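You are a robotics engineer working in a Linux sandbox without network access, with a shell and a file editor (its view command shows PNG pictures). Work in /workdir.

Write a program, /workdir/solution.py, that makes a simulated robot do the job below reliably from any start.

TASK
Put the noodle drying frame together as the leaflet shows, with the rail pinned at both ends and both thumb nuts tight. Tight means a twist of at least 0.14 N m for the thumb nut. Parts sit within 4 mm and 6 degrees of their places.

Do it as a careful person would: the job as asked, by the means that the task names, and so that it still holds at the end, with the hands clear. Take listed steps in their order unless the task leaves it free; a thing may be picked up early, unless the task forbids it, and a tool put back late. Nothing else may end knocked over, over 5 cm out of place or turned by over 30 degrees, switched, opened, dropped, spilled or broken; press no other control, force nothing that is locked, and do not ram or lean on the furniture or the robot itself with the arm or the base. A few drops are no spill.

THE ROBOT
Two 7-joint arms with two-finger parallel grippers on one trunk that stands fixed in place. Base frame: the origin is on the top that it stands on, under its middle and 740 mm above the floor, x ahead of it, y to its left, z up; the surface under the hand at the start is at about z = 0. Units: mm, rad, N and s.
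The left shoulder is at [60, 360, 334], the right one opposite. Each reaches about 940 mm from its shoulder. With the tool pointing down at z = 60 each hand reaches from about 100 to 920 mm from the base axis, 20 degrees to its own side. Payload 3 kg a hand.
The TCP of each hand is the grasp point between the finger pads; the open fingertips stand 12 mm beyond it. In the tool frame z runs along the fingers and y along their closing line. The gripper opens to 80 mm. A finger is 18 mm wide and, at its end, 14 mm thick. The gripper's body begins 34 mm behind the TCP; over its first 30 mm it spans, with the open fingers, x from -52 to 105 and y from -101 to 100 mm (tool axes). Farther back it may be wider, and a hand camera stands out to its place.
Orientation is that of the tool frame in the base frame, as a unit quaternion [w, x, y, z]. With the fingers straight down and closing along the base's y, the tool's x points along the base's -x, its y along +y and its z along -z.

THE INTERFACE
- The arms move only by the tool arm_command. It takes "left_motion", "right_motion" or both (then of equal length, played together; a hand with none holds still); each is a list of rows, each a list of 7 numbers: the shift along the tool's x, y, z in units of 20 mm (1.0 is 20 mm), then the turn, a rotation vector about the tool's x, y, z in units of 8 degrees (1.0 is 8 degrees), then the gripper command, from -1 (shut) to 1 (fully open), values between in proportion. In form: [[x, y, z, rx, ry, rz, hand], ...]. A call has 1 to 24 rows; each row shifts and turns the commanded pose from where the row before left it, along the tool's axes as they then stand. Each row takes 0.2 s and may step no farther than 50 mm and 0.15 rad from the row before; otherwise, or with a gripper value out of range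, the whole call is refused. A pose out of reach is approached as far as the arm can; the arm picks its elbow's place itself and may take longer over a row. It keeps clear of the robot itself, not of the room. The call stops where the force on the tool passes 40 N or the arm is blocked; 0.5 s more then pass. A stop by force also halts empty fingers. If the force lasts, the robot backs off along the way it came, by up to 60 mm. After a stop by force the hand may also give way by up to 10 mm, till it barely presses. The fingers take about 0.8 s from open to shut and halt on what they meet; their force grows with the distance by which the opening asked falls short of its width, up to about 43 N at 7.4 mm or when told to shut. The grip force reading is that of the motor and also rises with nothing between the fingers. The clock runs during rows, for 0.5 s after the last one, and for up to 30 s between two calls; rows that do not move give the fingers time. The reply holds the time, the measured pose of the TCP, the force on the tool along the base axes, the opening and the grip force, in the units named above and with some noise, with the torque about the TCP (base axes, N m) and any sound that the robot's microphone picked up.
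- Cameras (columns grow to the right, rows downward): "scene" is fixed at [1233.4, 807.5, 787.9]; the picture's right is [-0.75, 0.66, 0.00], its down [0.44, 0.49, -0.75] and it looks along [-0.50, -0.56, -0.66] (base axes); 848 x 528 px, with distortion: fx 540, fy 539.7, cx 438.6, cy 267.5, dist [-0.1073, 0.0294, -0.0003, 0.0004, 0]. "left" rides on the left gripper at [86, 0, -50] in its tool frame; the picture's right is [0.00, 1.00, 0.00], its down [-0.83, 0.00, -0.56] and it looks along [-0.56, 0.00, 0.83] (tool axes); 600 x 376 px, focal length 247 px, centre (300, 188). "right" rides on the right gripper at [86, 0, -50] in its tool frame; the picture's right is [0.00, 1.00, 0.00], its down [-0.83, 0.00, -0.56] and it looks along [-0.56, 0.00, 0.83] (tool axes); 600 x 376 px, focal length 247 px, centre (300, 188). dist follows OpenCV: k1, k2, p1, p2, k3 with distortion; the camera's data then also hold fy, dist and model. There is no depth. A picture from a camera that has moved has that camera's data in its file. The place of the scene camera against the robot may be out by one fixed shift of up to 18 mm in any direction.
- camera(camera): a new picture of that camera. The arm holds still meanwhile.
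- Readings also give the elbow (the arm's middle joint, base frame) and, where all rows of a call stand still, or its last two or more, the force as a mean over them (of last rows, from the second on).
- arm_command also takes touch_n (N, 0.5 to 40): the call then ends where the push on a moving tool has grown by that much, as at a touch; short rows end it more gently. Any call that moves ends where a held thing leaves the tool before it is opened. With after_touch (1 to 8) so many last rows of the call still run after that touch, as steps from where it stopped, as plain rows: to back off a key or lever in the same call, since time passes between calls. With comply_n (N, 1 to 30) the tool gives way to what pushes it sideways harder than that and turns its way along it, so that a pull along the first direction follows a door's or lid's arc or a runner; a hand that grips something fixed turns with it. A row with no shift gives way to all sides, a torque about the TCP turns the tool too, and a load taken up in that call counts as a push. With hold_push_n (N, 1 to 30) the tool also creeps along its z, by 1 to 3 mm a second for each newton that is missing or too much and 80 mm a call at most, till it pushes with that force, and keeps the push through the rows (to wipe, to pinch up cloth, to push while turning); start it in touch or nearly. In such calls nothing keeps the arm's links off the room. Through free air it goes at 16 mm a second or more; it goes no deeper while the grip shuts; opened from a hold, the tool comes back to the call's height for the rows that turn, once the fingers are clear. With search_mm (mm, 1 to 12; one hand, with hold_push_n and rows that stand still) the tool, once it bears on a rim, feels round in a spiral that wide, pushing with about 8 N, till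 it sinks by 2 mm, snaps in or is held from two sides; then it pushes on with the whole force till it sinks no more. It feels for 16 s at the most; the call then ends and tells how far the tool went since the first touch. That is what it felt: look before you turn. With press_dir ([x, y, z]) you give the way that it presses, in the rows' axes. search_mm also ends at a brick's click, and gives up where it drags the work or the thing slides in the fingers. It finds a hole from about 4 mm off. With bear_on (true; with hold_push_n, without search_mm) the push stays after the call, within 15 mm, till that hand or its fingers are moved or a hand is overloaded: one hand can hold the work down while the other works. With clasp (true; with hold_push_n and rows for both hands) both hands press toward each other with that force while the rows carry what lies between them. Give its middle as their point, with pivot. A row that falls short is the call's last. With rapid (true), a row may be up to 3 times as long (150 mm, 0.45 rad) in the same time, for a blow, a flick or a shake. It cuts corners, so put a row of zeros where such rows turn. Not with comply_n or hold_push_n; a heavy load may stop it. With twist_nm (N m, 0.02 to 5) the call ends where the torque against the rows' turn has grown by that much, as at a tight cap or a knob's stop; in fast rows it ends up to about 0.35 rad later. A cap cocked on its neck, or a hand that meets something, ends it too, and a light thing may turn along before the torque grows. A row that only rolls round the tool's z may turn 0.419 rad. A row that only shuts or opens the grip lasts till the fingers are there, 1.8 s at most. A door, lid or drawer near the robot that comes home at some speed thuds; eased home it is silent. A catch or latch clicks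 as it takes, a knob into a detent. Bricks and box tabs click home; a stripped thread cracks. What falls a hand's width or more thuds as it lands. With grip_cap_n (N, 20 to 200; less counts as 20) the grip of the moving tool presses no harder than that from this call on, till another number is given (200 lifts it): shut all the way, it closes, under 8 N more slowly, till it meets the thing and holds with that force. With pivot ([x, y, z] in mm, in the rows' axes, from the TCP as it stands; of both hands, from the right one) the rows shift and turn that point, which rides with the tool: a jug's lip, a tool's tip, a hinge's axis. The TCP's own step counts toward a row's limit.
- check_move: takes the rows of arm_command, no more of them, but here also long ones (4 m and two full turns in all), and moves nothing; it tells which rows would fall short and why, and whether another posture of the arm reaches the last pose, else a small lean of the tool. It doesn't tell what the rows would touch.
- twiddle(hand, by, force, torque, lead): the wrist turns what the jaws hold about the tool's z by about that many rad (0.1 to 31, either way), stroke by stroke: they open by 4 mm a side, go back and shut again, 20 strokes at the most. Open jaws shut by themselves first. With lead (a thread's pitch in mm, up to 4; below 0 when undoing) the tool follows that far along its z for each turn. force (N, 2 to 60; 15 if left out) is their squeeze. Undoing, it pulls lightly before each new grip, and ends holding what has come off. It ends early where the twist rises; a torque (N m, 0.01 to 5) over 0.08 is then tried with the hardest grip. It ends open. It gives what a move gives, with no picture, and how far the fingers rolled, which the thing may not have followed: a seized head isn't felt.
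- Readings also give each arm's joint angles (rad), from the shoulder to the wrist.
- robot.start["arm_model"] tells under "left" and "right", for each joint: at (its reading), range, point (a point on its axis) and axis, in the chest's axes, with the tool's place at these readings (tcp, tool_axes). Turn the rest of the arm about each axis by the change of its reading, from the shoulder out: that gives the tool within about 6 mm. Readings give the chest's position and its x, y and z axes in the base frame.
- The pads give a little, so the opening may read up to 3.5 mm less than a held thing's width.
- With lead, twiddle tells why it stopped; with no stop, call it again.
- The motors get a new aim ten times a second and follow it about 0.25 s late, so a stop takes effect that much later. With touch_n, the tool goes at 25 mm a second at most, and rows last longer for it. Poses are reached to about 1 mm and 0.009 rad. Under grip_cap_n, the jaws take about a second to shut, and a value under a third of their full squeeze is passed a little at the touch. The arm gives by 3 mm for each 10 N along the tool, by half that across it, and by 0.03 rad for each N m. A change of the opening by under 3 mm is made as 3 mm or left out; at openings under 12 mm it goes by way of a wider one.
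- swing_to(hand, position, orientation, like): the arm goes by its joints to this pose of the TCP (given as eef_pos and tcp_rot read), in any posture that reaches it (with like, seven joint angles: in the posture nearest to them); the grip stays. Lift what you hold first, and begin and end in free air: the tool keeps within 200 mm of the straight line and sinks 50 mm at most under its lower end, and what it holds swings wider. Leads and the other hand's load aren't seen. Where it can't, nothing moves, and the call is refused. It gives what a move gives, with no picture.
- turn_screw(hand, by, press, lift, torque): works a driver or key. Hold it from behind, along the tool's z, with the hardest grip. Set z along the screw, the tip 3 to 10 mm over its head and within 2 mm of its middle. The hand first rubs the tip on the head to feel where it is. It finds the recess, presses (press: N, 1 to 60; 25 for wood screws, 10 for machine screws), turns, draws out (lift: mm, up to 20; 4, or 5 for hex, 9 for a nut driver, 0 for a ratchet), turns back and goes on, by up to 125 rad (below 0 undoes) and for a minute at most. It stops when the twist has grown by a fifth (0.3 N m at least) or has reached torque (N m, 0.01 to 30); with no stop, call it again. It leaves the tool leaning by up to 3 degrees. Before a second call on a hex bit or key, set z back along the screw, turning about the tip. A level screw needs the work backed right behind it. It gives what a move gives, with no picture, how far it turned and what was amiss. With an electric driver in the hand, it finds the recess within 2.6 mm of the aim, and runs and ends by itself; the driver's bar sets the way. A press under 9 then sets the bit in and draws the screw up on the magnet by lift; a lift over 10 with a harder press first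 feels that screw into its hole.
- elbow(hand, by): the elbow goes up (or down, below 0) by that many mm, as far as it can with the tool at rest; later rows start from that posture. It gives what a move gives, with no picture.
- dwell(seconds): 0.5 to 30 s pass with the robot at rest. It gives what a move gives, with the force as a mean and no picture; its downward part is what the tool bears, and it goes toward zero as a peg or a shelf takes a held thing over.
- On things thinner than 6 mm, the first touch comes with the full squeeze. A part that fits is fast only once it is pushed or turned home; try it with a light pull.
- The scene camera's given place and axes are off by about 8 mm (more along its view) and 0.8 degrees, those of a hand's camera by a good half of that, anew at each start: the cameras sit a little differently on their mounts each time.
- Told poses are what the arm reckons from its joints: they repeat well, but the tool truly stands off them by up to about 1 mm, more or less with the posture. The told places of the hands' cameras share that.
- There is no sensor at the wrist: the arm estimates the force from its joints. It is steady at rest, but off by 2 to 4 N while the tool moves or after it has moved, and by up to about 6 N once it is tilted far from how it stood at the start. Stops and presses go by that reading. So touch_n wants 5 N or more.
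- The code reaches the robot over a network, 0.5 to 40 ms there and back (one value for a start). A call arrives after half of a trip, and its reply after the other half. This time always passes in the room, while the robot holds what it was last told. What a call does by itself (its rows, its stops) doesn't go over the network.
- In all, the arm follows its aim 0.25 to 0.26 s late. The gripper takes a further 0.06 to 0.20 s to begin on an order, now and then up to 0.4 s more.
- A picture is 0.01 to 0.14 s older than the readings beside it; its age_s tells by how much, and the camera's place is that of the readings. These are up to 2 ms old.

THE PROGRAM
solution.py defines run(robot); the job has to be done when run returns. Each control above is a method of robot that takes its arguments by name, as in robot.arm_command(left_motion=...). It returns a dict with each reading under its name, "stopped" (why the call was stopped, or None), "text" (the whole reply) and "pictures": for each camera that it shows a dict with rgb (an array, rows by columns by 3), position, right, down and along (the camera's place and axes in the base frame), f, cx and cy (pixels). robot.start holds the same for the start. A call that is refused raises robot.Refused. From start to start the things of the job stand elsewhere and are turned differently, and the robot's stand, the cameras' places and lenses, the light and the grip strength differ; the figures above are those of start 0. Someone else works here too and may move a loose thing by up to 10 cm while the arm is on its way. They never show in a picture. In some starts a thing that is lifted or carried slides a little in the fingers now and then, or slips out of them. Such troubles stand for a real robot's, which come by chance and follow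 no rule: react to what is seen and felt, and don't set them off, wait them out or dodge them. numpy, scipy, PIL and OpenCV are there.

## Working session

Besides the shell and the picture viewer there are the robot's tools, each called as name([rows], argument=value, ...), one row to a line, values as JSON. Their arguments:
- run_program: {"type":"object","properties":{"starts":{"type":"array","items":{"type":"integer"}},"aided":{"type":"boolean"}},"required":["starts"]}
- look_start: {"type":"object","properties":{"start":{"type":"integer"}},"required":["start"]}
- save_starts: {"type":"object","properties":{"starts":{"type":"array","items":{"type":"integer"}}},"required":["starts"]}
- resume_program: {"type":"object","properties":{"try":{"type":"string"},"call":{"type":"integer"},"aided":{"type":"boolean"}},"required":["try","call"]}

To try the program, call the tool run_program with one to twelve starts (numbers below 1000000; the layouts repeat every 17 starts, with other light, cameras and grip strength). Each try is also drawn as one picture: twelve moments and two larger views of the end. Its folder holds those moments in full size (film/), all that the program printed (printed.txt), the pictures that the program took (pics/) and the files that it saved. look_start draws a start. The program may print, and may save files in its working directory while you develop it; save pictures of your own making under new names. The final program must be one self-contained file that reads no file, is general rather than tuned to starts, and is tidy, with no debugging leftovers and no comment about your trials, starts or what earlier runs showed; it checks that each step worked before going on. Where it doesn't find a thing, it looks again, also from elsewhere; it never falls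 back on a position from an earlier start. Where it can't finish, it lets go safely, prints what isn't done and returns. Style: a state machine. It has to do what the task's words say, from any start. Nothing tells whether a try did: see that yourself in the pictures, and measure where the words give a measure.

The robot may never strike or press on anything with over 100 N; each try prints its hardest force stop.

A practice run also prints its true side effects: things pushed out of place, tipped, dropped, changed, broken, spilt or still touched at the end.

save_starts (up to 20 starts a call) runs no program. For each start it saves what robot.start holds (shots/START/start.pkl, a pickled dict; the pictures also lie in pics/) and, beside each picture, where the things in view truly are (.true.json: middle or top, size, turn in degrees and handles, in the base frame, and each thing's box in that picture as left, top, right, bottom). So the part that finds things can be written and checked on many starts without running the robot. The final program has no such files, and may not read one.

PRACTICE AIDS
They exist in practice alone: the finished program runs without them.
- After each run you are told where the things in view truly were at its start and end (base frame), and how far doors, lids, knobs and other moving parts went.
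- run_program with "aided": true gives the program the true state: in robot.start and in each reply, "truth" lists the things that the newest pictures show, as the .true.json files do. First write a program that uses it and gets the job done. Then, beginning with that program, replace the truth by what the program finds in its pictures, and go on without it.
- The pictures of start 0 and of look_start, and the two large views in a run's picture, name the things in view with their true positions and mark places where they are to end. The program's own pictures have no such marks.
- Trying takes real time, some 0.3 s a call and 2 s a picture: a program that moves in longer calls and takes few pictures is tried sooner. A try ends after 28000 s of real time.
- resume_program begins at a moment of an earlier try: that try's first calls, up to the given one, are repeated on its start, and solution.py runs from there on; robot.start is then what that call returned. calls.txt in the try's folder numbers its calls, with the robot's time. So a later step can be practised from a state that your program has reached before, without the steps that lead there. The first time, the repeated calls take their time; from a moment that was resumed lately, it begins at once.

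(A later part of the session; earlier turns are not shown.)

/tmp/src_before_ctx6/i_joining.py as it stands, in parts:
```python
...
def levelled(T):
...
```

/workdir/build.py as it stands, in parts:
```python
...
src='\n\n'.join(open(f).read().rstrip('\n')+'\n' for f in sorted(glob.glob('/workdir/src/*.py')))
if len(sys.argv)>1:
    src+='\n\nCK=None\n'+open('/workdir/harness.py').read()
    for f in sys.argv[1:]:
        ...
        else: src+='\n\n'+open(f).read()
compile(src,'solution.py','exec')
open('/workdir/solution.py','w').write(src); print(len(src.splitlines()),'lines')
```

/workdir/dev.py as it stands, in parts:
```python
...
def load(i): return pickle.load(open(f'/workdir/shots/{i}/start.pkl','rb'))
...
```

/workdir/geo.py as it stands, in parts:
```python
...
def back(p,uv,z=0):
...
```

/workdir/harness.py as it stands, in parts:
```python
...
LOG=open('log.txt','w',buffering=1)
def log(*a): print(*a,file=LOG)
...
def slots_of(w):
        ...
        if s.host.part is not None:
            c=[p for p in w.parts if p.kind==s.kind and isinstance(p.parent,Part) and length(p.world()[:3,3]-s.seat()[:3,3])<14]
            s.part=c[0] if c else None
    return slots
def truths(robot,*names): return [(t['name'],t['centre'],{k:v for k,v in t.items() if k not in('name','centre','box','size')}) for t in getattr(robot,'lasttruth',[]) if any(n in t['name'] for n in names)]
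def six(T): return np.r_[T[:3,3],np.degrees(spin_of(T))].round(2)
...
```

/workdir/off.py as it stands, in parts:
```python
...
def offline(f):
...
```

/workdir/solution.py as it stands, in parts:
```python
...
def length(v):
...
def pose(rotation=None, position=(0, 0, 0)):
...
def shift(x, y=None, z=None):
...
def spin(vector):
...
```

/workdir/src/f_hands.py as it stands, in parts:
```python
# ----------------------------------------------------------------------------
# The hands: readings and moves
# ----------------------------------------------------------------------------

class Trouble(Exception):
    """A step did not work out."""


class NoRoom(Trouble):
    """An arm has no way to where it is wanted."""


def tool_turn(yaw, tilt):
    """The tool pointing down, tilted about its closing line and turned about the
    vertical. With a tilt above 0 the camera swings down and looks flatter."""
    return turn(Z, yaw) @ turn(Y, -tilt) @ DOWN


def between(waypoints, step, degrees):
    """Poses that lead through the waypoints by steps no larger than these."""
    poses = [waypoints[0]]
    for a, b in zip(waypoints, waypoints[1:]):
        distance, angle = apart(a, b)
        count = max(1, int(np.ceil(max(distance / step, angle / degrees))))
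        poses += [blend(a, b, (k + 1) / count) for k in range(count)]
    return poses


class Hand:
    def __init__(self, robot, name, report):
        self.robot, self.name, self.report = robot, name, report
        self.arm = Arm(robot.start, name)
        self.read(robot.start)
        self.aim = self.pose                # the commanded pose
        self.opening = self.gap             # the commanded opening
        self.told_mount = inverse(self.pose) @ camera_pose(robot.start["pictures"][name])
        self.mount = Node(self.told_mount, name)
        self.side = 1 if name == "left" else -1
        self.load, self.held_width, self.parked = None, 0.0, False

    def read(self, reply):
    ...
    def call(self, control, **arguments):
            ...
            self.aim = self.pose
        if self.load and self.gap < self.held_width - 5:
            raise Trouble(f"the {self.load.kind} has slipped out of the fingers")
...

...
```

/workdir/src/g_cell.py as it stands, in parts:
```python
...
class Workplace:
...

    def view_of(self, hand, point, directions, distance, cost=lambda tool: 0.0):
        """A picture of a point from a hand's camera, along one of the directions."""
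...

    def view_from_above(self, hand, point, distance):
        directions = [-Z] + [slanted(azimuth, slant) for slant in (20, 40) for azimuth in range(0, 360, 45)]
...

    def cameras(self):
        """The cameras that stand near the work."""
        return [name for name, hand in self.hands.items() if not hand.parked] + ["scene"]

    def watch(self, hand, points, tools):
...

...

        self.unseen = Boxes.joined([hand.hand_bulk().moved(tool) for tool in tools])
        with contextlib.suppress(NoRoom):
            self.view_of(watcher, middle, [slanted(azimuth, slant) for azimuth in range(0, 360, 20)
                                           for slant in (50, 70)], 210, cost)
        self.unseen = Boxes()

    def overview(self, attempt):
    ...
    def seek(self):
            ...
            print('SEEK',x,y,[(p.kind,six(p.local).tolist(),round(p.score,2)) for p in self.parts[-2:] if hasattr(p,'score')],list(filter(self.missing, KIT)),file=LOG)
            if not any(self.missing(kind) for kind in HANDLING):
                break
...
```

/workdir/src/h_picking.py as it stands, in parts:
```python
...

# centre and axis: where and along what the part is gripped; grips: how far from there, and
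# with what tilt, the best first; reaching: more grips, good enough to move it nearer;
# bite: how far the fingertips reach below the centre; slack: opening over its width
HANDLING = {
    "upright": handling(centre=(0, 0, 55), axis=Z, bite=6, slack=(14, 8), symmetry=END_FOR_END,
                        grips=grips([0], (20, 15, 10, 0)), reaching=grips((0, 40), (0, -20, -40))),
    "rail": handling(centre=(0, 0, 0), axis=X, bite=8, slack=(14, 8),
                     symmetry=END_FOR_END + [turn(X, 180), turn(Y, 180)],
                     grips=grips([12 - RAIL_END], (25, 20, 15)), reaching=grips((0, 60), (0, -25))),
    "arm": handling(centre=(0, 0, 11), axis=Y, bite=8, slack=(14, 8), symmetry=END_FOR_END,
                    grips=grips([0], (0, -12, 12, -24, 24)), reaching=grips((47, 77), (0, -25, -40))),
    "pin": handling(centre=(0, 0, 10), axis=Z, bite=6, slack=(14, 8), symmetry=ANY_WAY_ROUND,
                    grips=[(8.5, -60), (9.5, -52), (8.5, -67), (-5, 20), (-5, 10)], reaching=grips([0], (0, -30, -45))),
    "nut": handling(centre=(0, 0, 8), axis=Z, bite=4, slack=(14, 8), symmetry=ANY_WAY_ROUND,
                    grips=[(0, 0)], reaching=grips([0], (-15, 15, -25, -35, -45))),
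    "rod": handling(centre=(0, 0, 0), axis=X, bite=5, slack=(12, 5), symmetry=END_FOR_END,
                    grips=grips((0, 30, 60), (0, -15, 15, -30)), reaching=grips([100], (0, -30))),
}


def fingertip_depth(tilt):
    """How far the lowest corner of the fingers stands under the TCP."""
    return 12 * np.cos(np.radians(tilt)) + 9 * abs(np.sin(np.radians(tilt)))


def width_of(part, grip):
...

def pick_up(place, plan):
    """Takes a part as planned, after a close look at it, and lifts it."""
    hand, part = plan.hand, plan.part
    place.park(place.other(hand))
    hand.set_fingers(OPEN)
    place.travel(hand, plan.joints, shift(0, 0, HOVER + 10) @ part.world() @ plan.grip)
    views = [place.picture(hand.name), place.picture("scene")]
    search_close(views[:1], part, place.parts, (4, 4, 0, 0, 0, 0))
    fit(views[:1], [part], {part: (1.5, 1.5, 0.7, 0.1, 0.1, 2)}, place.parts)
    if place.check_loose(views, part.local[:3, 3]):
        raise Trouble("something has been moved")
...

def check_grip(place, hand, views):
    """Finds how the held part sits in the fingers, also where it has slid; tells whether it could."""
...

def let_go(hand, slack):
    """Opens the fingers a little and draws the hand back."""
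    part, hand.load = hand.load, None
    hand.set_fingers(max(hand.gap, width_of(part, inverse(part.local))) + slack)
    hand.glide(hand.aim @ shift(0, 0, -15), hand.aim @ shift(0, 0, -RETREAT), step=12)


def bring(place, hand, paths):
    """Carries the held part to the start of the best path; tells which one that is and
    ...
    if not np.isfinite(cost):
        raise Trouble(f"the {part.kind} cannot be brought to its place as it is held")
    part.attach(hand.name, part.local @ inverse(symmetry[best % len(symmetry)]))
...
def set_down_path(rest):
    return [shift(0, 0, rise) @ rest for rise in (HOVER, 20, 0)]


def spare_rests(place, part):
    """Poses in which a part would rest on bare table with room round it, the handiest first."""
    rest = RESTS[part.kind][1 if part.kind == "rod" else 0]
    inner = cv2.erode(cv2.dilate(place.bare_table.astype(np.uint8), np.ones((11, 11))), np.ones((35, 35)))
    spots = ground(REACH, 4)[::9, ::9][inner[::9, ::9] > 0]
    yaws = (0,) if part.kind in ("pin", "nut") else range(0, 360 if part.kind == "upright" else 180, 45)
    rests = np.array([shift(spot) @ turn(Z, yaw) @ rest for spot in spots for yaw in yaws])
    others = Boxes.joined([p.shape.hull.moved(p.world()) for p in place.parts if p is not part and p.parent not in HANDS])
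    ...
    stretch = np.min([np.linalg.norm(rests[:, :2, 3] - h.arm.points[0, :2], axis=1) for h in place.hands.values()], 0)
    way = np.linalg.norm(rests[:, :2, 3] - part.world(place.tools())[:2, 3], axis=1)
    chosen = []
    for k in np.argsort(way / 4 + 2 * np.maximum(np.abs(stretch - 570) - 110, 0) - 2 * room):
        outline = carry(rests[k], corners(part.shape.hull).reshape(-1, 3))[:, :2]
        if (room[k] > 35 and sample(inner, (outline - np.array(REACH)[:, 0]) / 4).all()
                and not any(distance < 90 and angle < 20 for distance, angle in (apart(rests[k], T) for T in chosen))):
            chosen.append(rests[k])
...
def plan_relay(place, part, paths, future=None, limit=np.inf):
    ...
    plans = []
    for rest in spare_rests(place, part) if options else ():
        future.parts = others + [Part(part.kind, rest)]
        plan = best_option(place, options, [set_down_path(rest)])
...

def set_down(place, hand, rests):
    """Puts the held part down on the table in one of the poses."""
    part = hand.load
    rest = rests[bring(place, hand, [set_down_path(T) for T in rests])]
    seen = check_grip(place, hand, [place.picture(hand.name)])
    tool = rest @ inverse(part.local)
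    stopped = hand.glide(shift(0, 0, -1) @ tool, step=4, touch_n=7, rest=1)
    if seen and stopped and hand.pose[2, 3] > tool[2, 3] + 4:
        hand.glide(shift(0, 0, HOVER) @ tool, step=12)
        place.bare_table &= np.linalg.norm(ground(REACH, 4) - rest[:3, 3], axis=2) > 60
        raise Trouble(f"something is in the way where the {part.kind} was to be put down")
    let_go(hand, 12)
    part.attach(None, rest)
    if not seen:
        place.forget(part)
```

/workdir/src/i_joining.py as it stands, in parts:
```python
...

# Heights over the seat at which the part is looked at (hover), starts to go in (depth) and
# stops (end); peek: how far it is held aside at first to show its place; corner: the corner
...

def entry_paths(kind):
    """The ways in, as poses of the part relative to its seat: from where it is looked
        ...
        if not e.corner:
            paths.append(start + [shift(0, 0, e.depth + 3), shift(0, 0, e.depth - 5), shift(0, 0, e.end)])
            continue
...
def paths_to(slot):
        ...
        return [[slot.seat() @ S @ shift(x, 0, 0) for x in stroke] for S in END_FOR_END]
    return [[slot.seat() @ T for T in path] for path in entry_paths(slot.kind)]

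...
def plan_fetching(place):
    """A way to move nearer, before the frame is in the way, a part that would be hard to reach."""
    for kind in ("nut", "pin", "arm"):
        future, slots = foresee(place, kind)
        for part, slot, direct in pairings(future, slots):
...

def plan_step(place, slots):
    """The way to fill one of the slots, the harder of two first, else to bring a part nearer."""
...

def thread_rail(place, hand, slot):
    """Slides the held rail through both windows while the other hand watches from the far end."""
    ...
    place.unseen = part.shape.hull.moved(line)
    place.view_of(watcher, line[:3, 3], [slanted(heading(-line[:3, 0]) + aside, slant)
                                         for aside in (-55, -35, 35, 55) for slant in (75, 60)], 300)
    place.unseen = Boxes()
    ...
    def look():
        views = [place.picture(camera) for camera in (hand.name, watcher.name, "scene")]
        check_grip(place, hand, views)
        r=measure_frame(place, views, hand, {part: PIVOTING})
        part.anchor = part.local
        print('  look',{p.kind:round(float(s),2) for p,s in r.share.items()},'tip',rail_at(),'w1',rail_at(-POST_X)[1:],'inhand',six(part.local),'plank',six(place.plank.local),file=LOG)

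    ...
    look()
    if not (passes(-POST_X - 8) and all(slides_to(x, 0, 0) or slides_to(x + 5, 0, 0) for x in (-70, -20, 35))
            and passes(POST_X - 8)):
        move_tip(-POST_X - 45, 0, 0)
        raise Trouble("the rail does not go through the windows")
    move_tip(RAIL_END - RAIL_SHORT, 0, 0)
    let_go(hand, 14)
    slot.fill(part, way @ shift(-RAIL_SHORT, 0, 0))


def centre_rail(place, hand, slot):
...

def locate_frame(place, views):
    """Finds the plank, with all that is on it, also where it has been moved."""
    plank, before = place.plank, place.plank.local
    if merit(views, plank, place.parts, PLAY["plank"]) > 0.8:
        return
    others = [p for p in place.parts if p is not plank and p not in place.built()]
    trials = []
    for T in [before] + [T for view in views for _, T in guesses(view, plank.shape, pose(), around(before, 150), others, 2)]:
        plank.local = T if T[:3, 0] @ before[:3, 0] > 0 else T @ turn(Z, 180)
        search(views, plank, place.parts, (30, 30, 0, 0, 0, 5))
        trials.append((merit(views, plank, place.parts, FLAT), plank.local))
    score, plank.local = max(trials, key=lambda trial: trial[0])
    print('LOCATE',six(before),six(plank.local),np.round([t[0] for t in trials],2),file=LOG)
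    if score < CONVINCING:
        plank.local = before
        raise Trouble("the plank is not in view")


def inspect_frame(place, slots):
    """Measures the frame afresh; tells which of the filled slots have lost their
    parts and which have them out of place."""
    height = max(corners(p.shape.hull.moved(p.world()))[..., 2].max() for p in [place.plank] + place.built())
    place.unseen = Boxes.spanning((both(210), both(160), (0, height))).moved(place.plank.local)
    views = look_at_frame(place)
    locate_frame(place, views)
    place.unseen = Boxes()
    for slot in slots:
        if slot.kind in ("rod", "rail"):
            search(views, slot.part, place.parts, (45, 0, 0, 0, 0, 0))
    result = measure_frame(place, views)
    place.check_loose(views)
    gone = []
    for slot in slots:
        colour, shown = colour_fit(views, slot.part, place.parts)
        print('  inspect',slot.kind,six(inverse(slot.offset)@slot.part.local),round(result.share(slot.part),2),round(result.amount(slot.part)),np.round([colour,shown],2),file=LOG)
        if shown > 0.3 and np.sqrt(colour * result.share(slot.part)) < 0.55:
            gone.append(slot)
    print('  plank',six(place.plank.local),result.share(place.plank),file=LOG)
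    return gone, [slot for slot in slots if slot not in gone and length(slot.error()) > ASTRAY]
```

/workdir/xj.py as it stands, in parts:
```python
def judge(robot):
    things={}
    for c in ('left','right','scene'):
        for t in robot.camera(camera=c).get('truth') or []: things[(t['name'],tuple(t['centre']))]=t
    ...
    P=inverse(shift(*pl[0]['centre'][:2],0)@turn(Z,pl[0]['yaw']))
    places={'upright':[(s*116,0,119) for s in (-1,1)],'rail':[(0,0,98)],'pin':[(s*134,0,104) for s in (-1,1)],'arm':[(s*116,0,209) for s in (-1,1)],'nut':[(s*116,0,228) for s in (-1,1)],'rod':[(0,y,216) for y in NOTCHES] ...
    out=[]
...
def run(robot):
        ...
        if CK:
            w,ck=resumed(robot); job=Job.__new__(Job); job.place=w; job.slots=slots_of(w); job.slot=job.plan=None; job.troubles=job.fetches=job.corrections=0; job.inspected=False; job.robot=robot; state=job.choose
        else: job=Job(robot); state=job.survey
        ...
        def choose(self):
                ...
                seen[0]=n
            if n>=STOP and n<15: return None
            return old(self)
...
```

```bash
cd /workdir && python3 - <<'E'
def sub(f,a,b,n=1):
    s=open('src/'+f).read()
    assert s.count(a)==n,(f,a,s.count(a))
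    open('src/'+f,'w').write(s.replace(a,b))
def between(f,a,b,new):
    s=open('src/'+f).read(); i=s.index(a); j=s.index(b,i) if b else len(s)
    open('src/'+f,'w').write(s[:i]+new+s[j:])

sub('g_cell.py','if not any(self.missing(kind) for kind in HANDLING):','if not any(self.missing(kind) for kind in KIT if kind != "block"):')
between('g_cell.py','    def view_of(','    def view_from_above','''    def aim_camera(self, hand, point, directions, distance, cost=lambda tool: 0.0):
        """Has a hand's camera look at a point along one of the directions."""
        targets = [shift(point) @ aligned(-Z, direction) @ turn(Z, roll) @ DOWN @ shift(0, 0, -distance)
                   @ inverse(hand.mount.local) for direction in directions for roll in range(0, 360, 30)]
        self.go_to_best(hand, targets, [cost(tool) for tool in targets])

    def view_of(self, hand, *aim):
        self.aim_camera(hand, *aim)
        return self.picture(hand.name)

''')
sub('g_cell.py','''            self.view_of(watcher, middle, [slanted(azimuth, slant) for azimuth in range(0, 360, 20)
                                           for slant in (50, 70)], 210, cost)''','''            self.aim_camera(watcher, middle, [slanted(azimuth, slant) for azimuth in range(0, 360, 20)
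                                              for slant in (50, 70)], 210, cost)''')
sub('g_cell.py','''    def cameras(self):
        """The cameras that stand near the work."""
        return [name for name, hand in self.hands.items() if not hand.parked] + ["scene"]
''','''    def close_views(self):
        """Pictures from the hands that are at the work."""
        return [self.picture(name) for name, hand in self.hands.items() if not hand.parked]
''')
sub('f_hands.py','self.gap < self.held_width - 5:','self.gap < self.held_width - 6.5:')

# ---- picking
between('h_picking.py','# centre and axis:','def fingertip_depth','''# centre and axis: where and along what the part is gripped; grips: how far from there, and
# with what tilt, the best first; reaching: more grips, good enough to move it nearer;
# seated: grips for a part that is in the frame; bite: how far the fingertips reach below the
# centre; slack: opening over its width; rests: the ways in which it may be put down
HANDLING = {
    "upright": handling(centre=(0, 0, 55), axis=Z, bite=6, slack=(14, 8), symmetry=END_FOR_END, rests=[0],
                        grips=grips([0], (20, 15, 10, 0)), reaching=grips((0, 40), (0, -20, -40)), seated=[]),
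    "rail": handling(centre=(0, 0, 0), axis=X, bite=7.5, slack=(14, 8), rests=[0],
                     symmetry=END_FOR_END + [turn(X, 180), turn(Y, 180)],
                     grips=grips([12 - RAIL_END], (25, 20, 15)), reaching=grips((0, 60), (0, -25)),
                     seated=[(-RAIL_END - 5, 25), (RAIL_END + 5, -45), (-25, 0)]),
    "arm": handling(centre=(0, 0, 11), axis=Y, bite=8, slack=(14, 8), symmetry=END_FOR_END, rests=[0],
                    grips=grips([0], (0, -12, 12, -24, 24)), reaching=grips((47, 77), (0, -25, -40)), seated=[]),
    "pin": handling(centre=(0, 0, 10), axis=Z, bite=6, slack=(14, 8, 4), symmetry=ANY_WAY_ROUND, rests=[0, 1],
                    grips=[(8.5, -60), (9.5, -52), (8.5, -67), (-5, 20), (-5, 10), (-10, 20), (-13, 25)],
                    reaching=grips([0], (0, -30, -45)), seated=[(8.5, -60), (9.5, -52), (8.5, -67)]),
    "nut": handling(centre=(0, 0, 8), axis=Z, bite=4, slack=(14, 8), symmetry=ANY_WAY_ROUND, rests=[0, 1],
                    grips=[(0, 0), (0, -15), (0, 25), (3, -35), (4, -45)], reaching=[(0, -25)], seated=[(0, 0)]),
    "rod": handling(centre=(0, 0, 0), axis=X, bite=4.5, slack=(12, 5), symmetry=END_FOR_END, rests=[1],
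                    grips=grips((0, 30, 60), (0, -15, 15, -30)), reaching=grips([100], (0, -30)),
                    seated=grips((0, 40), (0, -15))),
}


''')
between('h_picking.py','def pick_up(','def check_grip','''def approach(place, plan):
    """Takes the open hand to over a part, as planned."""
    hand = plan.hand
    place.park(place.other(hand))
    hand.open()
    place.travel(hand, plan.joints, shift(0, 0, HOVER + 10) @ plan.part.world() @ plan.grip)


def descend(plan):
    """Lowers the fingers round the part."""
    hand, tool = plan.hand, plan.part.world() @ plan.grip
    hand.opening = plan.opening
    hand.glide(shift(0, 0, HOVER) @ tool, rest=3)
    if hand.glide(shift(0, 0, 18) @ tool, tool, step=5, rest=1, touch_n=15):
        raise Trouble(f"the hand met something over the {plan.part.kind}")


def take_hold(plan):
    hand = plan.hand
    descend(plan)
    hand.set_fingers(0)
    if abs(hand.gap - plan.width + 1.5) > 3.5:
        hand.set_fingers(plan.opening)
        raise Trouble(f"the fingers missed the {plan.part.kind}")
    hand.held_width = plan.width


def pick_up(place, plan):
    """Takes a part as planned, after a close look at it, and lifts it."""
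    hand, part = plan.hand, plan.part
    approach(place, plan)
    views = [place.picture(hand.name), place.picture("scene")]
    search_close(views[:1], part, place.parts, (4, 4, 0, 0, 0, 0))
    fit(views[:1], [part], {part: (1.5, 1.5, 0.7, 0.1, 0.1, 2)}, place.parts)
    if place.check_loose(views, part.local[:3, 3]):
        raise Trouble("something has been moved")
    take_hold(plan)
    part.attach(hand.name, between_pads(part, inverse(hand.pose) @ part.local))
    hand.load = part
    hand.glide(shift(0, 0, 10) @ hand.aim, shift(0, 0, HOVER + 10) @ hand.aim, step=15)


''')
between('h_picking.py','def let_go(','def bring(','''def let_go(hand, slack):
    """Opens the fingers a little and draws the hand back."""
    hand.load = None
    hand.set_fingers(hand.held_width + slack)
    hand.glide(hand.aim @ shift(0, 0, -15), hand.aim @ shift(0, 0, -RETREAT), step=12)


''')
sub('h_picking.py','raise Trouble(f"the {part.kind} cannot be brought','raise NoRoom(f"the {part.kind} cannot be brought')
sub('h_picking.py','for rise in (HOVER, 20, 0)]','for rise in (HOVER, 20, 1.5)]')
sub('h_picking.py','''def spare_rests(place, part):
    """Poses in which a part would rest on bare table with room round it, the handiest first."""
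    rest = RESTS[part.kind][1 if part.kind == "rod" else 0]
''','''def spare_rests(place, part, way):
    """Poses in which a part would rest that way on bare table with room round it, the handiest first."""
    rest = RESTS[part.kind][way]
''')
sub('h_picking.py','''    yaws = (0,) if part.kind in ("pin", "nut") else range(0, 360 if part.kind == "upright" else 180, 45)
''','''    yaws = range(0, 360 if part.kind in ("upright", "pin", "nut") else 180, 45)
    if part.kind in ("pin", "nut") and way == 0:
        yaws = [0]
''')
sub('h_picking.py','''    way = np.linalg.norm(rests[:, :2, 3] - part.world(place.tools())[:2, 3], axis=1)''','''    distance = np.linalg.norm(rests[:, :2, 3] - part.world(place.tools())[:2, 3], axis=1)''')
sub('h_picking.py','np.argsort(way / 4','np.argsort(distance / 4')
sub('h_picking.py','''not any(distance < 90 and angle < 20 for distance, angle in (apart(rests[k], T) for T in chosen))''','''not any(far < 90 and angle < 20 for far, angle in (apart(rests[k], T) for T in chosen))''')
sub('h_picking.py','''    for rest in spare_rests(place, part) if options else ():
''','''    for rest in (rest for way in h.rests if options and not plans for rest in spare_rests(place, part, way)):
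''')
between('h_picking.py','def set_down(',None,'''def set_down(place, hand, rests):
    """Puts the held part down on the table in one of the poses."""
    part = hand.load
    rest = rests[bring(place, hand, [set_down_path(T) for T in rests])]
    seen = check_grip(place, hand, [place.picture(hand.name)])
    tool = rest @ inverse(part.local)
    stopped = hand.glide(shift(0, 0, -1) @ tool, step=4, touch_n=7, rest=1)
    if seen and stopped and hand.pose[2, 3] > tool[2, 3] + 4:
        hand.glide(shift(0, 0, HOVER) @ tool, step=12)
        place.bare_table &= np.linalg.norm(ground(REACH, 4) - rest[:3, 3], axis=2) > 60
        raise Trouble(f"something is in the way where the {part.kind} was to be put down")
    part.attach(None, rest)
    let_go(hand, 12)
    if not seen:
        place.forget(part)


def put_aside(place, hand):
    """Puts the held part down wherever there is room for it."""
    place.park(place.other(hand))
    for way in HANDLING[hand.load.kind].rests:
        rests = spare_rests(place, hand.load, way)
        for first in range(0, len(rests), 5):
            with contextlib.suppress(NoRoom):
                return set_down(place, hand, rests[first:first + 5])
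    raise Trouble(f"there is no room to put the {hand.load.kind} down")
''')

# ---- joining
between('i_joining.py','# Heights over the seat','def entry_paths','''# How far the parts that have more leeway than a fit takes up may have shifted between two looks
SLACK = {"plank": (24, 24, 0, 0, 0, 6), "upright": (0, 0, 0, 1.5, 2, 0), "rail": (5, 0, 0, 0, 0, 0)}

# Heights over the seat at which the part is looked at (hover), starts to go in (depth) and
# stops (end); peek: how far it is held aside at first to show its place; corner: the corner
# that goes in first, leaning by lean degrees, dip deep and aside by lead, before it is slid
# home and set straight
ENTRIES = {
    "upright": handling(hover=41, depth=TENON, end=0, peek=5, corner=(8, 15, -TENON), lean=8, dip=2.2, lead=-1.3),
    "arm": handling(hover=50, depth=20, end=0, peek=45, corner=(8.5, 10.5, 0), lean=11, dip=1.8, lead=1.3),
    "pin": handling(hover=42, depth=30, end=0, peek=20, corner=None),
    "nut": handling(hover=27, depth=15, end=6, peek=0, corner=None),
    "rod": handling(hover=34, depth=10, end=0, peek=0, corner=None),
}
PIVOTING = (0.7, 0.3, 0.7, 0.25, 1.5, 0.25)                     # leeway of the rail or a pin in the fingers
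NUDGES = ((0, 0), (0, 0), (0, -1), (0, 1), (1, 0), (-1, 0))     # aims of one try after another
PITCH = 1.0              # of the studs' thread
TIGHT = 0.22             # N m, the twist that the nuts are tightened with
ASTRAY = 2.3             # how far from its place a part is set right
AWKWARD = 3.5            # cost of a plan that is worth avoiding
RAIL_SHORT = 22.0        # how far short of its place the rail's first stroke ends


class Slot:
    """A place in the frame: on which other place's part it sits, and where."""

    def __init__(self, kind, host, offset):
        self.kind, self.host, self.offset, self.part = kind, host, offset, None
        self.settled = False        # the part needs no more sliding or turning
        self.corrections = 0

    def seat(self):
        return self.host.part.world() @ self.offset

    def goal(self):
        """Where the part is to be taken: a pin takes the rail along to the middle."""
        return self.seat() @ shift(-self.host.error()[0] if self.kind == "pin" else 0, 0, 0)

    def fill(self, part, offset=pose()):
        self.part = part
        part.attach(self.host.part, self.offset @ offset)

    def error(self):
        """How far the part stands from its place."""
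        return (inverse(self.offset) @ self.part.local)[:3, 3]


def frame_slots(plank):
    """The places in the leaflet's order."""
    base = SimpleNamespace(part=plank)
    uprights = [Slot("upright", base, shift(side * POST_X, 0, PLANK_TOP)) for side in both(1)]
    rail = Slot("rail", base, shift(0, 0, PLANK_TOP + WINDOW))
    height = PLANK_TOP + SHOULDER + NOTCH_FLOOR + ROD_RADIUS
    return (uprights + [rail] + [Slot("pin", rail, shift(side * PIN_X, 0, 8)) for side in both(1)]
            + [Slot("arm", host, shift(0, 0, SHOULDER)) for host in uprights]
            + [Slot("nut", host, shift(0, 0, SHOULDER + ARM_TOP)) for host in uprights]
            + [Slot("rod", base, shift(0, y, height)) for y in NOTCHES])


def with_riders(place, part):
    return [part] + [other for other in place.parts if other.rides_on(part)]


def measure_frame(place, views, hand=None, wider=None):
    """Fits the frame as far as it is built, and what the hand holds, to the views."""
    plank, frame = place.plank, with_riders(place, place.plank)
    for part in frame:
        if part.kind in ("rail", "rod"):
            part.anchor = part.anchor @ shift((inverse(part.anchor) @ part.local)[0, 3], 0, 0)
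    free = {part: PLAY[part.kind] for part in frame}
    if hand and hand.load:
        free[hand.load] = IN_HAND
    free.update(wider or {})
    parts = list(free)
    free.update({v.tools[v.mount.parent]: (1, 1, 1, 0.15, 0.15, 0.15) for v in views
                 if v.mount.parent and not (hand and v.mount is hand.mount)})
    plank.local = levelled(plank.local)

    def poses():
        return {node: (node.local, node.anchor) for node in free}

    def restore(saved):
        for node in free:
            node.local, node.anchor = saved[node]

    before = poses()
    result = fit(views, parts, free, place.parts)
    for part in (part for part in frame if part.kind in SLACK):
        group, fitted, enough = with_riders(place, part), poses(), 0.95 if part.kind == "rail" else 0.82
        if result.under(enough, part) or result.under(enough, *group):
            search(views, part, place.parts, SLACK[part.kind])
            if np.allclose(part.local, fitted[part][0]):
                continue
            if part.kind == "rail":
                part.anchor = part.local
            second = fit(views, parts, free, place.parts)
            if second.amount(*parts) > result.amount(*parts) + 1 + 0.04 * result.expected(*group):
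                print('SHIFTED',part.kind,six(fitted[part][0]),six(part.local),round(result.amount(*parts)),round(second.amount(*parts)),file=LOG)
                result = second
            else:
                restore(fitted)
    if result.under(0.5, *frame):
        print('LOST FRAME',shares(result),file=LOG)
        restore(before)
        raise Trouble("the frame is not where it was")
    return result


''')
sub('i_joining.py','''            paths.append(start + [shift(0, 0, e.depth + 3), shift(0, 0, e.depth - 5), shift(0, 0, e.end)])''',
'''            paths.append(start + [shift(0, 0, e.depth + rise) for rise in (3, -4, -7)] + [shift(0, 0, e.end)])''')
sub('i_joining.py','''    return [[slot.seat() @ T for T in path] for path in entry_paths(slot.kind)]''','''    return [[slot.goal() @ T for T in path] for path in entry_paths(slot.kind)]''')
sub('i_joining.py','''for kind in ("nut", "pin", "arm"):
        future''','''for kind in ("nut", "pin", "arm", "rail"):
        future''')
between('i_joining.py','def plan_step(','def thread_rail','''def plan_clearing(place, kind):
    """A way to move aside another part that lies close to the loose ones of a kind."""
    wanted = Boxes.joined([part.shape.hull.moved(part.local) for part in place.loose(kind)])
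    gaps = {part: part.shape.hull.moved(part.local).gaps(wanted, 60).min()
            for part in place.loose() if part.kind not in (kind, "block")}
    for part in sorted((part for part in gaps if gaps[part] < 60), key=gaps.get):
        future, slots = foresee(place, part.kind)
        plan = plan_relay(place, part, [path for slot in slots[:2] for path in paths_to(slot)], future)
        if plan:
            return plan
    return None


def plan_step(place, slots):
    """The way to fill one of the slots, the harder of two first, else to make that possible."""
    for first in range(0, len(slots), 2):
        ready = [(plan, slot) for _, slot, plan in pairings(place, slots[first:first + 2]) if plan]
        if ready:
            return (min if len(slots) > 2 else max)(ready, key=lambda pair: pair[0].cost)
    for slot, part in itertools.product(slots, place.loose(slots[0].kind)):
        plan = plan_relay(place, part, paths_to(slot))
        if plan:
            return plan, None
    plan = plan_clearing(place, slots[0].kind)
    if not plan:
        raise Trouble(f"no {slots[0].kind} can be taken to its place")
    return plan, None


def lower_into(place, hand, slot):
    """Brings the held part to its slot and sets it in from above. The other hand watches
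    a pin, whose head hides its tip from the hand's own camera, and any second try."""
    part, entry = hand.load, ENTRIES[slot.kind]
    path = entry_paths(slot.kind)[bring(place, hand, paths_to(slot))]
    foot = part.shape.edges[:, 2].min()

    def tools(poses, aside=pose()):
        return [slot.goal() @ T @ aside @ inverse(part.local) for T in poses]

    def height():
        return (inverse(slot.seat()) @ hand.pose @ part.local)[2, 3]

    for attempt, nudge in enumerate(NUDGES):
        if (attempt or slot.kind == "pin") and place.other(hand).parked:
            spots = np.array([carry(slot.goal() @ T, foot * Z) for T in (path[0], path[2])])
            place.watch(hand, spots, tools(path) + [tools(path)[-1] @ shift(0, 0, -RETREAT)])
        views = place.close_views()
        if not check_grip(place, hand, views):
            raise Trouble(f"the {part.kind} does not sit in the fingers as it should")
        result = measure_frame(place, views, hand, {part: PIVOTING} if slot.kind == "pin" else None)
        if result.under(0.6, *with_riders(place, slot.host.part)):
            raise Trouble(f"the place of the {part.kind} is not where it should be")
        off_centre = (inverse(slot.goal()) @ slot.seat())[0, 3]
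        aside = shift(*nudge, 0) @ about(10 * Z, pose(spin(-off_centre / (SHANK + 10) * Y)))
        print('  aim inhand',six(part.local),'host',six(slot.host.part.local),file=LOG)
        hand.glide(*tools(path[1:3], aside), step=10, rest=1)
        print('  over',(inverse(slot.seat()) @ hand.pose @ part.local)[:3,3].round(1),hand.force,file=LOG)
        stopped = hand.glide(*tools(path[3:-2], aside), *tools(path[-2:-1]), step=1.6, touch_n=12)
        print('entered',slot.kind,bool(stopped),(inverse(slot.seat()) @ hand.pose @ part.local)[:3,3].round(1),hand.force,file=LOG)
        if not stopped and height() < path[-2][2, 3] + 1.5:
            hand.glide(shift(0, 0, -0.8) @ tools(path)[-1], step=4, touch_n=10)
            print('home',(inverse(slot.seat()) @ hand.pose @ part.local)[:3,3].round(1),hand.force,file=LOG)
            if height() < entry.end + 2.5:
                return
        hand.glide(shift(0, 0, entry.hover - height()) @ hand.aim, tools(path)[0], step=8)
    raise Trouble(f"the {slot.kind} does not go in")


def leave_in(place, hand, slot, part, height=0.0):
    """Lets go of a part that is in its slot, so high over the seat, and checks that it sits there."""
    if slot.kind == "pin":
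        slot.host.fill(slot.host.part)
    slot.fill(part, shift(0, 0, height))
    slot.settled = slot.kind != "nut"
    let_go(hand, 5 if slot.kind == "rod" else 10)
    hand.open()
    views = place.close_views() + [place.picture("scene")]
    result = measure_frame(place, views, hand, {part: np.add(PLAY[part.kind], (0, 0, 2, 0, 0, 0))})
    print('seated',part.kind,six(inverse(slot.offset)@part.local),'host',six(slot.host.part.local),file=LOG)
    if result.under(0.5, part) or length(slot.error() - height * Z) > 4.5:
        raise Trouble(f"the {part.kind} does not sit in its place")


def reach_for(place, slot):
    """Takes a hand to over a part that is in the frame, from where it can take it to its goal."""
    part, plans = slot.part, []
    for plan in pick_options(place, part, HANDLING[slot.kind].seated):
        end = slot.goal() @ plan.grip
        route = [part.world() @ plan.grip, end, end @ shift(0, 0, -RETREAT)]
        plan.cost += best_route(plan.hand, [route], plan.opening, place.obstacles([part]), plan.joints)[0]
        plans += [plan] if np.isfinite(plan.cost) else []
    if not plans:
        raise NoRoom(f"no hand can get at the {slot.kind} in the frame")
    plan = min(plans, key=lambda plan: plan.cost)
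    approach(place, plan)
    if measure_frame(place, [place.picture(plan.hand.name), place.picture("scene")], plan.hand).under(0.5, part):
        raise Trouble(f"the {slot.kind} is not where it was")
    print('REACH',slot.kind,plan.hand.name,round(plan.cost,2),slot.error(),six(plan.grip),file=LOG)
    return plan


def set_right(place, slot):
    """Takes hold of a part that is in the frame, and slides it to its place."""
    plan = reach_for(place, slot)
    take_hold(plan)
    plan.hand.glide(slot.goal() @ inverse(slot.part.world()) @ plan.hand.aim, step=4, touch_n=20, rest=1)
    leave_in(place, plan.hand, slot, slot.part)


def tighten(place, slot):
    """Turns a nut that is on its stud down till the twist has twice risen to what is asked."""
    plan, nut, stops = reach_for(place, slot), slot.part, 0
    hand = plan.hand
    descend(plan)
    for _ in range(10):
        reply = hand.call("twiddle", hand=hand.name, by=4 * np.pi, lead=PITCH, torque=TIGHT)
        hand.aim, hand.opening = hand.pose, hand.gap
        if hand.gap < plan.width - 5:
            raise Trouble("the fingers have lost the nut")
        rolled = reply.get("fingers rolled", 0.0)
        slot.fill(nut, shift(0, 0, max(0, slot.error()[2] - PITCH * rolled / (2 * np.pi))))
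        measure_frame(place, [place.picture(hand.name)], hand)
        print('  screwed',rolled,slot.error(),[t[1] for t in truths(place.robot,'nut')],file=LOG)
        stops = stops + 1 if "twist" in (reply["stopped"] or "") and (not stops or rolled < 1) else 0
        if stops >= 2 and slot.error()[2] < 1.5:
            slot.settled = True
            hand.glide(shift(0, 0, RETREAT) @ hand.aim, step=12)
            return
        upright = aligned(hand.aim[:3, 2], -Z) @ hand.aim
        hand.glide(pose(upright[:3, :3], (nut.world() @ plan.grip)[:3, 3]), step=3, rest=1)
    raise Trouble("the nut does not get tight")


''')
sub('i_joining.py','''    place.view_of(watcher, line[:3, 3], [slanted(heading(-line[:3, 0]) + aside, slant)
                                         for aside in (-55, -35, 35, 55) for slant in (75, 60)], 300)''','''    place.aim_camera(watcher, line[:3, 3], [slanted(heading(-line[:3, 0]) + aside, slant)
                                            for aside in (-55, -35, 35, 55) for slant in (75, 60)], 300)''')
sub('i_joining.py','''        views = [place.picture(camera) for camera in (hand.name, watcher.name, "scene")]
        check_grip(place, hand, views)
        r=measure_frame(place, views, hand, {part: PIVOTING})
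        part.anchor = part.local
        print('  look',{p.kind:round(float(s),2) for p,s in r.share.items()},'tip',''','''        views = place.close_views() + [place.picture("scene")]
        check_grip(place, hand, views)
        measure_frame(place, views, hand, {part: PIVOTING})
        part.anchor = part.local
        print('  look tip',''')
between('i_joining.py','    let_go(hand, 14)\n','# -----','''    slot.fill(part, way @ shift(-RAIL_SHORT, 0, 0) @ way)
    slot.settled = False
    let_go(hand, 14)


''')
sub('i_joining.py','''            try:
                place.park(place.other(hand))
                views.append(place.view_of(hand, carry(frame, (side * 40, 0, 170)), directions, 300))
                break
            except Trouble:
                continue
''','''            with contextlib.suppress(NoRoom):
                place.park(place.other(hand))
                views.append(place.view_of(hand, carry(frame, (side * 40, 0, 170)), directions, 300))
                break
''')
between('i_joining.py','def locate_frame(',None,'''def locate_frame(place, views):
    """Finds the plank, with all that is on it, also where it has been moved."""
    plank, before, frame = place.plank, place.plank.local, with_riders(place, place.plank)

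    def share():
        return fit(views, frame, {plank: FLAT}, place.parts).share(*frame)

    trials = [(share(), plank.local)]
    if trials[0][0] < 0.7:
        others = [part for part in place.parts if part not in frame]
        seen = [T for view in views for _, T in guesses(view, plank.shape, pose(), around(before, 150), others, 2)]
        for T in [before] + seen:
            plank.local = T if T[:3, 0] @ before[:3, 0] > 0 else T @ turn(Z, 180)
            search(views, plank, place.parts, (30, 30, 0, 0, 0, 5))
            trials.append((share(), plank.local))
        print('LOCATE',six(before),[(round(t[0],2),six(t[1])[[0,1,5]].tolist()) for t in trials],file=LOG)
    score, plank.local = max(trials, key=lambda trial: trial[0])
    if score < 0.5:
        plank.local = before
        raise Trouble("the plank is not in view")


def inspect_frame(place, slots):
    """Measures the frame afresh. Empties the slots that have lost their parts, and fills
    those in which a missing part turns out to be."""
    height = max(corners(p.shape.hull.moved(p.world()))[..., 2].max() for p in with_riders(place, place.plank))
    place.unseen = Boxes.joined([slab(50), Boxes.spanning((both(210), both(160), (0, height))).moved(place.plank.local)])
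    views = look_at_frame(place)
    place.unseen = Boxes()
    locate_frame(place, views)
    for slot in slots:
        if slot.part and slot.kind in ("rod", "rail"):
            search(views, slot.part, place.parts, (45, 0, 0, 0, 0, 0))
    result = measure_frame(place, views)
    place.check_loose(views)
    for slot in reversed(slots):
        if slot.part and len(with_riders(place, slot.part)) == 1:
            colour, shown = colour_fit(views, slot.part, place.parts)
            print('  inspect',slot.kind,six(inverse(slot.offset)@slot.part.local),round(result.share(slot.part),2),round(result.amount(slot.part)),np.round([colour,shown],2),file=LOG)
            if shown > 0.3 and np.sqrt(colour * result.share(slot.part)) < 0.5:
                place.forget(slot.part)
                slot.part = None
    for slot in slots:
        if not slot.part and slot.host.part and place.missing(slot.kind):
            part = Part(slot.kind, slot.offset, slot.host.part)
            search(views, part, place.parts, (45 * (slot.kind in ("rod", "rail")), 0, 7 * (slot.kind == "nut"), 0, 0, 0))
            if merit(views, part, place.parts, PLAY[slot.kind]) > 0.75:
                print('FOUND IN SLOT',slot.kind,file=LOG)
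                slot.fill(part, inverse(slot.offset) @ part.local)
                slot.settled = slot.kind != "nut"
                place.parts.append(part)
''')

open('src/j_job.py','w').write('''# ----------------------------------------------------------------------------
# The job as a state machine: each state does one step and returns the next state
# ----------------------------------------------------------------------------

class Job:
    PATIENCE = 8        # troubles in a row after which the job is given up
    STEPS = 400         # and states in all

    def __init__(self, robot):
        self.robot, self.place = robot, Workplace(robot)
        self.slots, self.slot, self.plan = [], None, None
        self.troubles = self.fetches = 0
        self.inspected = False

    def run(self, state):
        for _ in range(self.STEPS):
            try:
                print('STATE',state.__name__,file=LOG)
                state = state()
            except (Trouble, self.robot.Refused) as trouble:
                print(f"Trouble: {trouble}.")
                print('TROUBLE',trouble,file=LOG)
                self.troubles += 1
                state = self.recover if self.troubles <= self.PATIENCE else None
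            if not state:
                break
        self.finish()

    def holder(self):
        return next((hand for hand in self.place.hands.values() if hand.load), None)

    def survey(self):
        self.place.survey(self.troubles)
        self.slots, self.troubles = frame_slots(self.place.plank), 0
        return self.choose

    def choose(self):
        """Decides what is to be done next."""
        place, empty = self.place, [slot for slot in self.slots if not slot.part]
        if self.holder():
            return self.join if self.slot in empty and self.troubles < 2 else self.put_aside
        if place.last_seen is not None or any(place.missing(slot.kind) for slot in empty):
            place.seek()
        self.slot = next((slot for slot in self.slots if slot.part and not slot.settled), None)
        if self.slot:
            return self.settle
        if not empty:
            return None if self.inspected else self.inspect
        self.plan = empty == self.slots and self.fetches < 8 and plan_fetching(place)
        if self.plan:
            self.fetches += 1
        else:
            self.plan, self.slot = plan_step(place, [slot for slot in empty if slot.kind == empty[0].kind])
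        print('PLAN',self.plan.part.kind,self.plan.hand.name,round(self.plan.cost,2),self.plan.part.local[:3,3],six(self.plan.grip),self.plan.rest is not None and self.plan.rest[:3,3],'cpu',round(_time.process_time(),1),file=LOG)
        return self.pick

    def pick(self):
        pick_up(self.place, self.plan)
        return self.join if self.slot else self.relay

    def relay(self):
        set_down(self.place, self.holder(), [self.plan.rest])
        return self.choose

    def put_aside(self):
        put_aside(self.place, self.holder())
        return self.choose

    def join(self):
        place, hand, slot = self.place, self.holder(), self.slot
        self.inspected = False
        place.park(place.other(hand))
        check_grip(place, hand, [place.picture(hand.name)])
        if slot.kind == "rail":
            thread_rail(place, hand, slot)
        else:
            lower_into(place, hand, slot)
            leave_in(place, hand, slot, hand.load, ENTRIES[slot.kind].end)
        self.troubles = 0
        return self.choose

    def settle(self):
        """Tightens a nut, or slides another part to its place."""
        self.inspected = False
        if self.slot.kind == "nut":
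            tighten(self.place, self.slot)
        else:
            self.slot.settled = True
            set_right(self.place, self.slot)
        self.troubles = 0
        return self.choose

    def recover(self):
        """Gives up what has slipped out of the fingers and frees the hands; then all is looked at afresh."""
        place = self.place
        place.unseen = Boxes() if self.slots else place.unseen
        place.read(self.robot.dwell(seconds=1))
        for hand in place.hands.values():
            if hand.load and hand.gap < 3:
                place.forget(hand.load)
                hand.load = None
            elif hand.load:
                hand.held_width = min(hand.held_width, hand.gap + 3)
            elif hand.opening == 0 and hand.gap > 3:
                hand.set_fingers(hand.gap + 8)
            if not hand.load and not hand.parked and self.slots:
                place.back_off(hand)
        return self.inspect if self.slots else self.survey

    def inspect(self):
        """Looks the frame over and marks what has to be set right."""
        inspect_frame(self.place, self.slots)
        for slot in self.slots:
            if slot.part and length(slot.error()) > ASTRAY and HANDLING[slot.kind].seated and slot.corrections < 3:
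                print('ASTRAY',slot.kind,slot.error(),file=LOG)
                slot.settled = False
                slot.corrections += 1
        self.inspected = True
        return self.choose

    def finish(self):
        """Puts down what is still held, clears the hands away and tells how far the job is done."""
        steps = [self.put_aside] if self.holder() else []
        for step in steps + [functools.partial(self.place.park, hand) for hand in self.place.hands.values()]:
            try:
                step()
            except (Trouble, self.robot.Refused) as trouble:
                print(f"Trouble: {trouble}.")
        undone = [slot.kind for slot in self.slots if not (slot.part and slot.settled and length(slot.error()) < 4)]
        if undone or not self.slots:
            print("Not done:", ", ".join(undone) or "all of it")
        else:
            print("The frame is together." if self.inspected else "Not done: the last check of the frame")


def run(robot):
    job = Job(robot)
    job.run(job.survey)
''')
E
cat >> harness.py <<'E'
def shares(result):
    parts=list(dict.fromkeys(m.part for m in result.matches)); out={}
    for p in parts:
        if result.expected(p)>3: out.setdefault(p.kind,[]).append('%.2f/%d'%(result.share(p),result.expected(p)))
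    return ' '.join(k+' '+','.join(v) for k,v in out.items())
_oldmeasure=measure_frame
def measure_frame(*a,**k):
    r=_oldmeasure(*a,**k); log('  fit',shares(r)); return r
E
python3 - <<'E'
s=open('/workdir/harness.py').read()
s=s.replace("            s.part=c[0] if c else None\n","            s.part=c[0] if c else None; s.settled=bool(c) and length(s.error())<4\n")
s=s.replace("p.parent,Part) and length(p.world()[:3,3]-s.seat()[:3,3])<14]","p.parent,Part) and length(p.world()[:3,3]-s.seat()[:3,3])<(30 if s.kind=='rail' else 14)]\n            if c and s.kind=='rail' and c[0].local[0,0]<0 and not any(p.parent is c[0] for p in w.parts): c[0].attach(c[0].parent,c[0].local@turn(Z,180))")
open('/workdir/harness.py','w').write(s)
s=open('/workdir/xj.py').read()
s=s.replace("(s*116,0,119)","(s*116,0,118.5)").replace("(0,0,98)","(0,0,97.5)").replace("(s*134,0,104)","(s*134,0,101.5)").replace("(0,y,216)","(0,y,216.8)").replace("job.troubles=job.fetches=job.corrections=0","job.troubles=job.fetches=0")
s=s.replace("if n>=STOP and n<15: return None","if n>=STOP and n<15 and all(s.settled for s in self.slots if s.part): return None")
s=s.replace("def judge(robot):\n","def judge(robot):\n    log('FINAL',open('printed.txt').read()[-80:] if False else '')\n" if False else "def judge(robot):\n")
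open('/workdir/xj.py','w').write(s)
s=open('/workdir/build.py').read()
s=s.replace("compile(src,'solution.py','exec')","if len(sys.argv)==1: src=''.join(l for l in src.splitlines(True) if 'file=LOG' not in l)\ncompile(src,'solution.py','exec')")
open('/workdir/build.py','w').write(s)
E
grep -n "file=LOG" src/h_picking.py; python3 build.py && python3 -m pyflakes solution.py; ./go.sh 15
```

```text
195:            print('SLID',six(part.local),six(slid.local),first.share(part),second.share(slid),file=LOG)
198:    print('  grip',part.kind,round(first.share(part),2),round(first.amount(part)),file=LOG)
2380 lines
2535 lines
python3.13: No module named pyflakes
```

```bash
cd /workdir && python3 - <<'E'
s=open('src/i_joining.py').read()
a=s.index("    look()\n    if not (passes(-POST_X - 8)"); b=s.index("    move_tip(RAIL_END - RAIL_SHORT")
s=s[:a]+'''    try:
        look()
        if not (passes(-POST_X - 8) and all(slides_to(x, 0, 0) or slides_to(x + 5, 0, 0) for x in (-70, -20, 35))
                and passes(POST_X - 8)):
            raise Trouble("the rail does not go through the windows")
    except Trouble:
        move_tip(-POST_X - 45, 0, 0)
        raise
'''+s[b:]
open('src/i_joining.py','w').write(s)
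E
cat > lint.py <<'E'
"""undefined and unused names in the final build"""
import ast,builtins,glob,symtable,re
src='\n\n'.join(open(f).read().rstrip('\n')+'\n' for f in sorted(glob.glob('/workdir/src/*.py')))
src=''.join(l for l in src.splitlines(True) if 'file=LOG' not in l)
top=symtable.symtable(src,'s','exec'); known={s.get_name() for s in top.get_symbols() if s.is_assigned() or s.is_imported() or s.is_namespace()}|set(dir(builtins))
def walk(t):
    for s in t.get_symbols():
        if s.is_global() and s.is_referenced() and s.get_name() not in known: print('undefined',s.get_name(),'in',t.get_name())
        if t.get_type()=='function' and s.is_local() and not s.is_referenced() and not s.get_name().startswith(('_','.')) and s.get_name()!='self' and not any(s.get_name() in [f.get_name() for f in c.get_symbols() if f.is_free()] for c in t.get_children()): print('unused',s.get_name(),'in',t.get_name())
    for c in t.get_children(): walk(c)
walk(top)
for n in set(re.findall(r'^\s*(?:def|class) (\w+)|^([A-Z_]+) = ',src,re.M)):
    n=n[0] or n[1]
    if len(re.findall(r'\b'+n+r'\b',src))<2 and not n.startswith('__'): print('never used',n)
for k,l in enumerate(src.splitlines()):
    if len(l)>120: print('long',k+1,len(l))
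E
python3 lint.py; cat > t_.py <<'E'
from off import *
def show(p): return p and (p.part.kind,p.hand.name,round(p.cost,2),p.part.world()[:3,3].round(),six(p.grip).round(),p.rest is not None and six(p.rest).round())
for f in ('025_start0/ck_04','025_start7/ck_08','025_start1/ck_04','025_start9/ck_02'):
    w=offline(f'runs/{f}.pkl'); sl=slots_of(w); e=[s for s in sl if not s.part]; t=time.process_time()
    try: p,s=plan_step(w,[s for s in e if s.kind==e[0].kind]); print(f,show(p),s and s.kind)
    except Trouble as x: print(f,x)
    print(time.process_time()-t)
w=offline('runs/025_start9/ck_00.pkl')
for k in range(8):
    t=time.process_time(); p=plan_fetching(w); print(show(p),time.process_time()-t)
    if not p: break
    p.part.local=p.rest
E
python3 t_.py
```

```text
unused r in lathe
unused screens in fit
unused signs in corners
unused cell in ground
unused rest in find
unused radius in around
unused g in fingers
unused G in link_bulk
unused kind in loose
unused ignoring in obstacles
unused tool in lambda
unused point in aim_camera
unused distance in aim_camera
unused cost in aim_camera
unused middle in overview
unused views in check_loose
unused near in check_loose
unused tilts in grips
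unused station in grip_groups
unused height in grip_groups
unused part in tool_routes
unused grip in tool_routes
unused S in tool_routes
unused tool in pick_options
unused rest in set_down_path
unused rest in spare_rests
unused yaws in spare_rests
unused height in frame_slots
unused stroke in paths_to
unused S in paths_to
unused part in pairings
unused wanted in plan_clearing
unused foot in lower_into
unused aside in tools
unused others in locate_frame
long 591 122
long 769 129
long 770 125
long 1755 122
long 2225 121
long 2243 121
025_start0/ck_04 no pin can be taken to its place
0.23141442
025_start7/ck_08 no nut can be taken to its place
0.45552421899999995
025_start1/ck_04 ('pin', 'left', np.float64(0.47), array([834., 294.,  29.]), array([ -2.,   8.,  18., 104., -80.,  60.]), False) pin
1.32661426
025_start9/ck_02 ('nut', 'left', np.float64(1.09), array([791., 159.,   0.]), array([ -0.,  -0.,  16., -69., 166.,  -0.]), array([474., 604.,   0.,   0.,   0.,   0.])) None
4.163076719
('nut', 'left', np.float64(1.7), array([838.,  78.,  -0.]), array([ -2.,   3.,  19., 136., -78.,  43.]), array([474., 604.,   0.,   0.,   0.,   0.])) 7.501279638000001
('pin', 'left', np.float64(1.47), array([829., 216.,  29.]), array([ -5.,  -0.,  18.,   0., 160.,   0.]), array([ 474., -224.,   29.,    0.,    0.,    0.])) 22.729498663
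None 7.625941308000002
```

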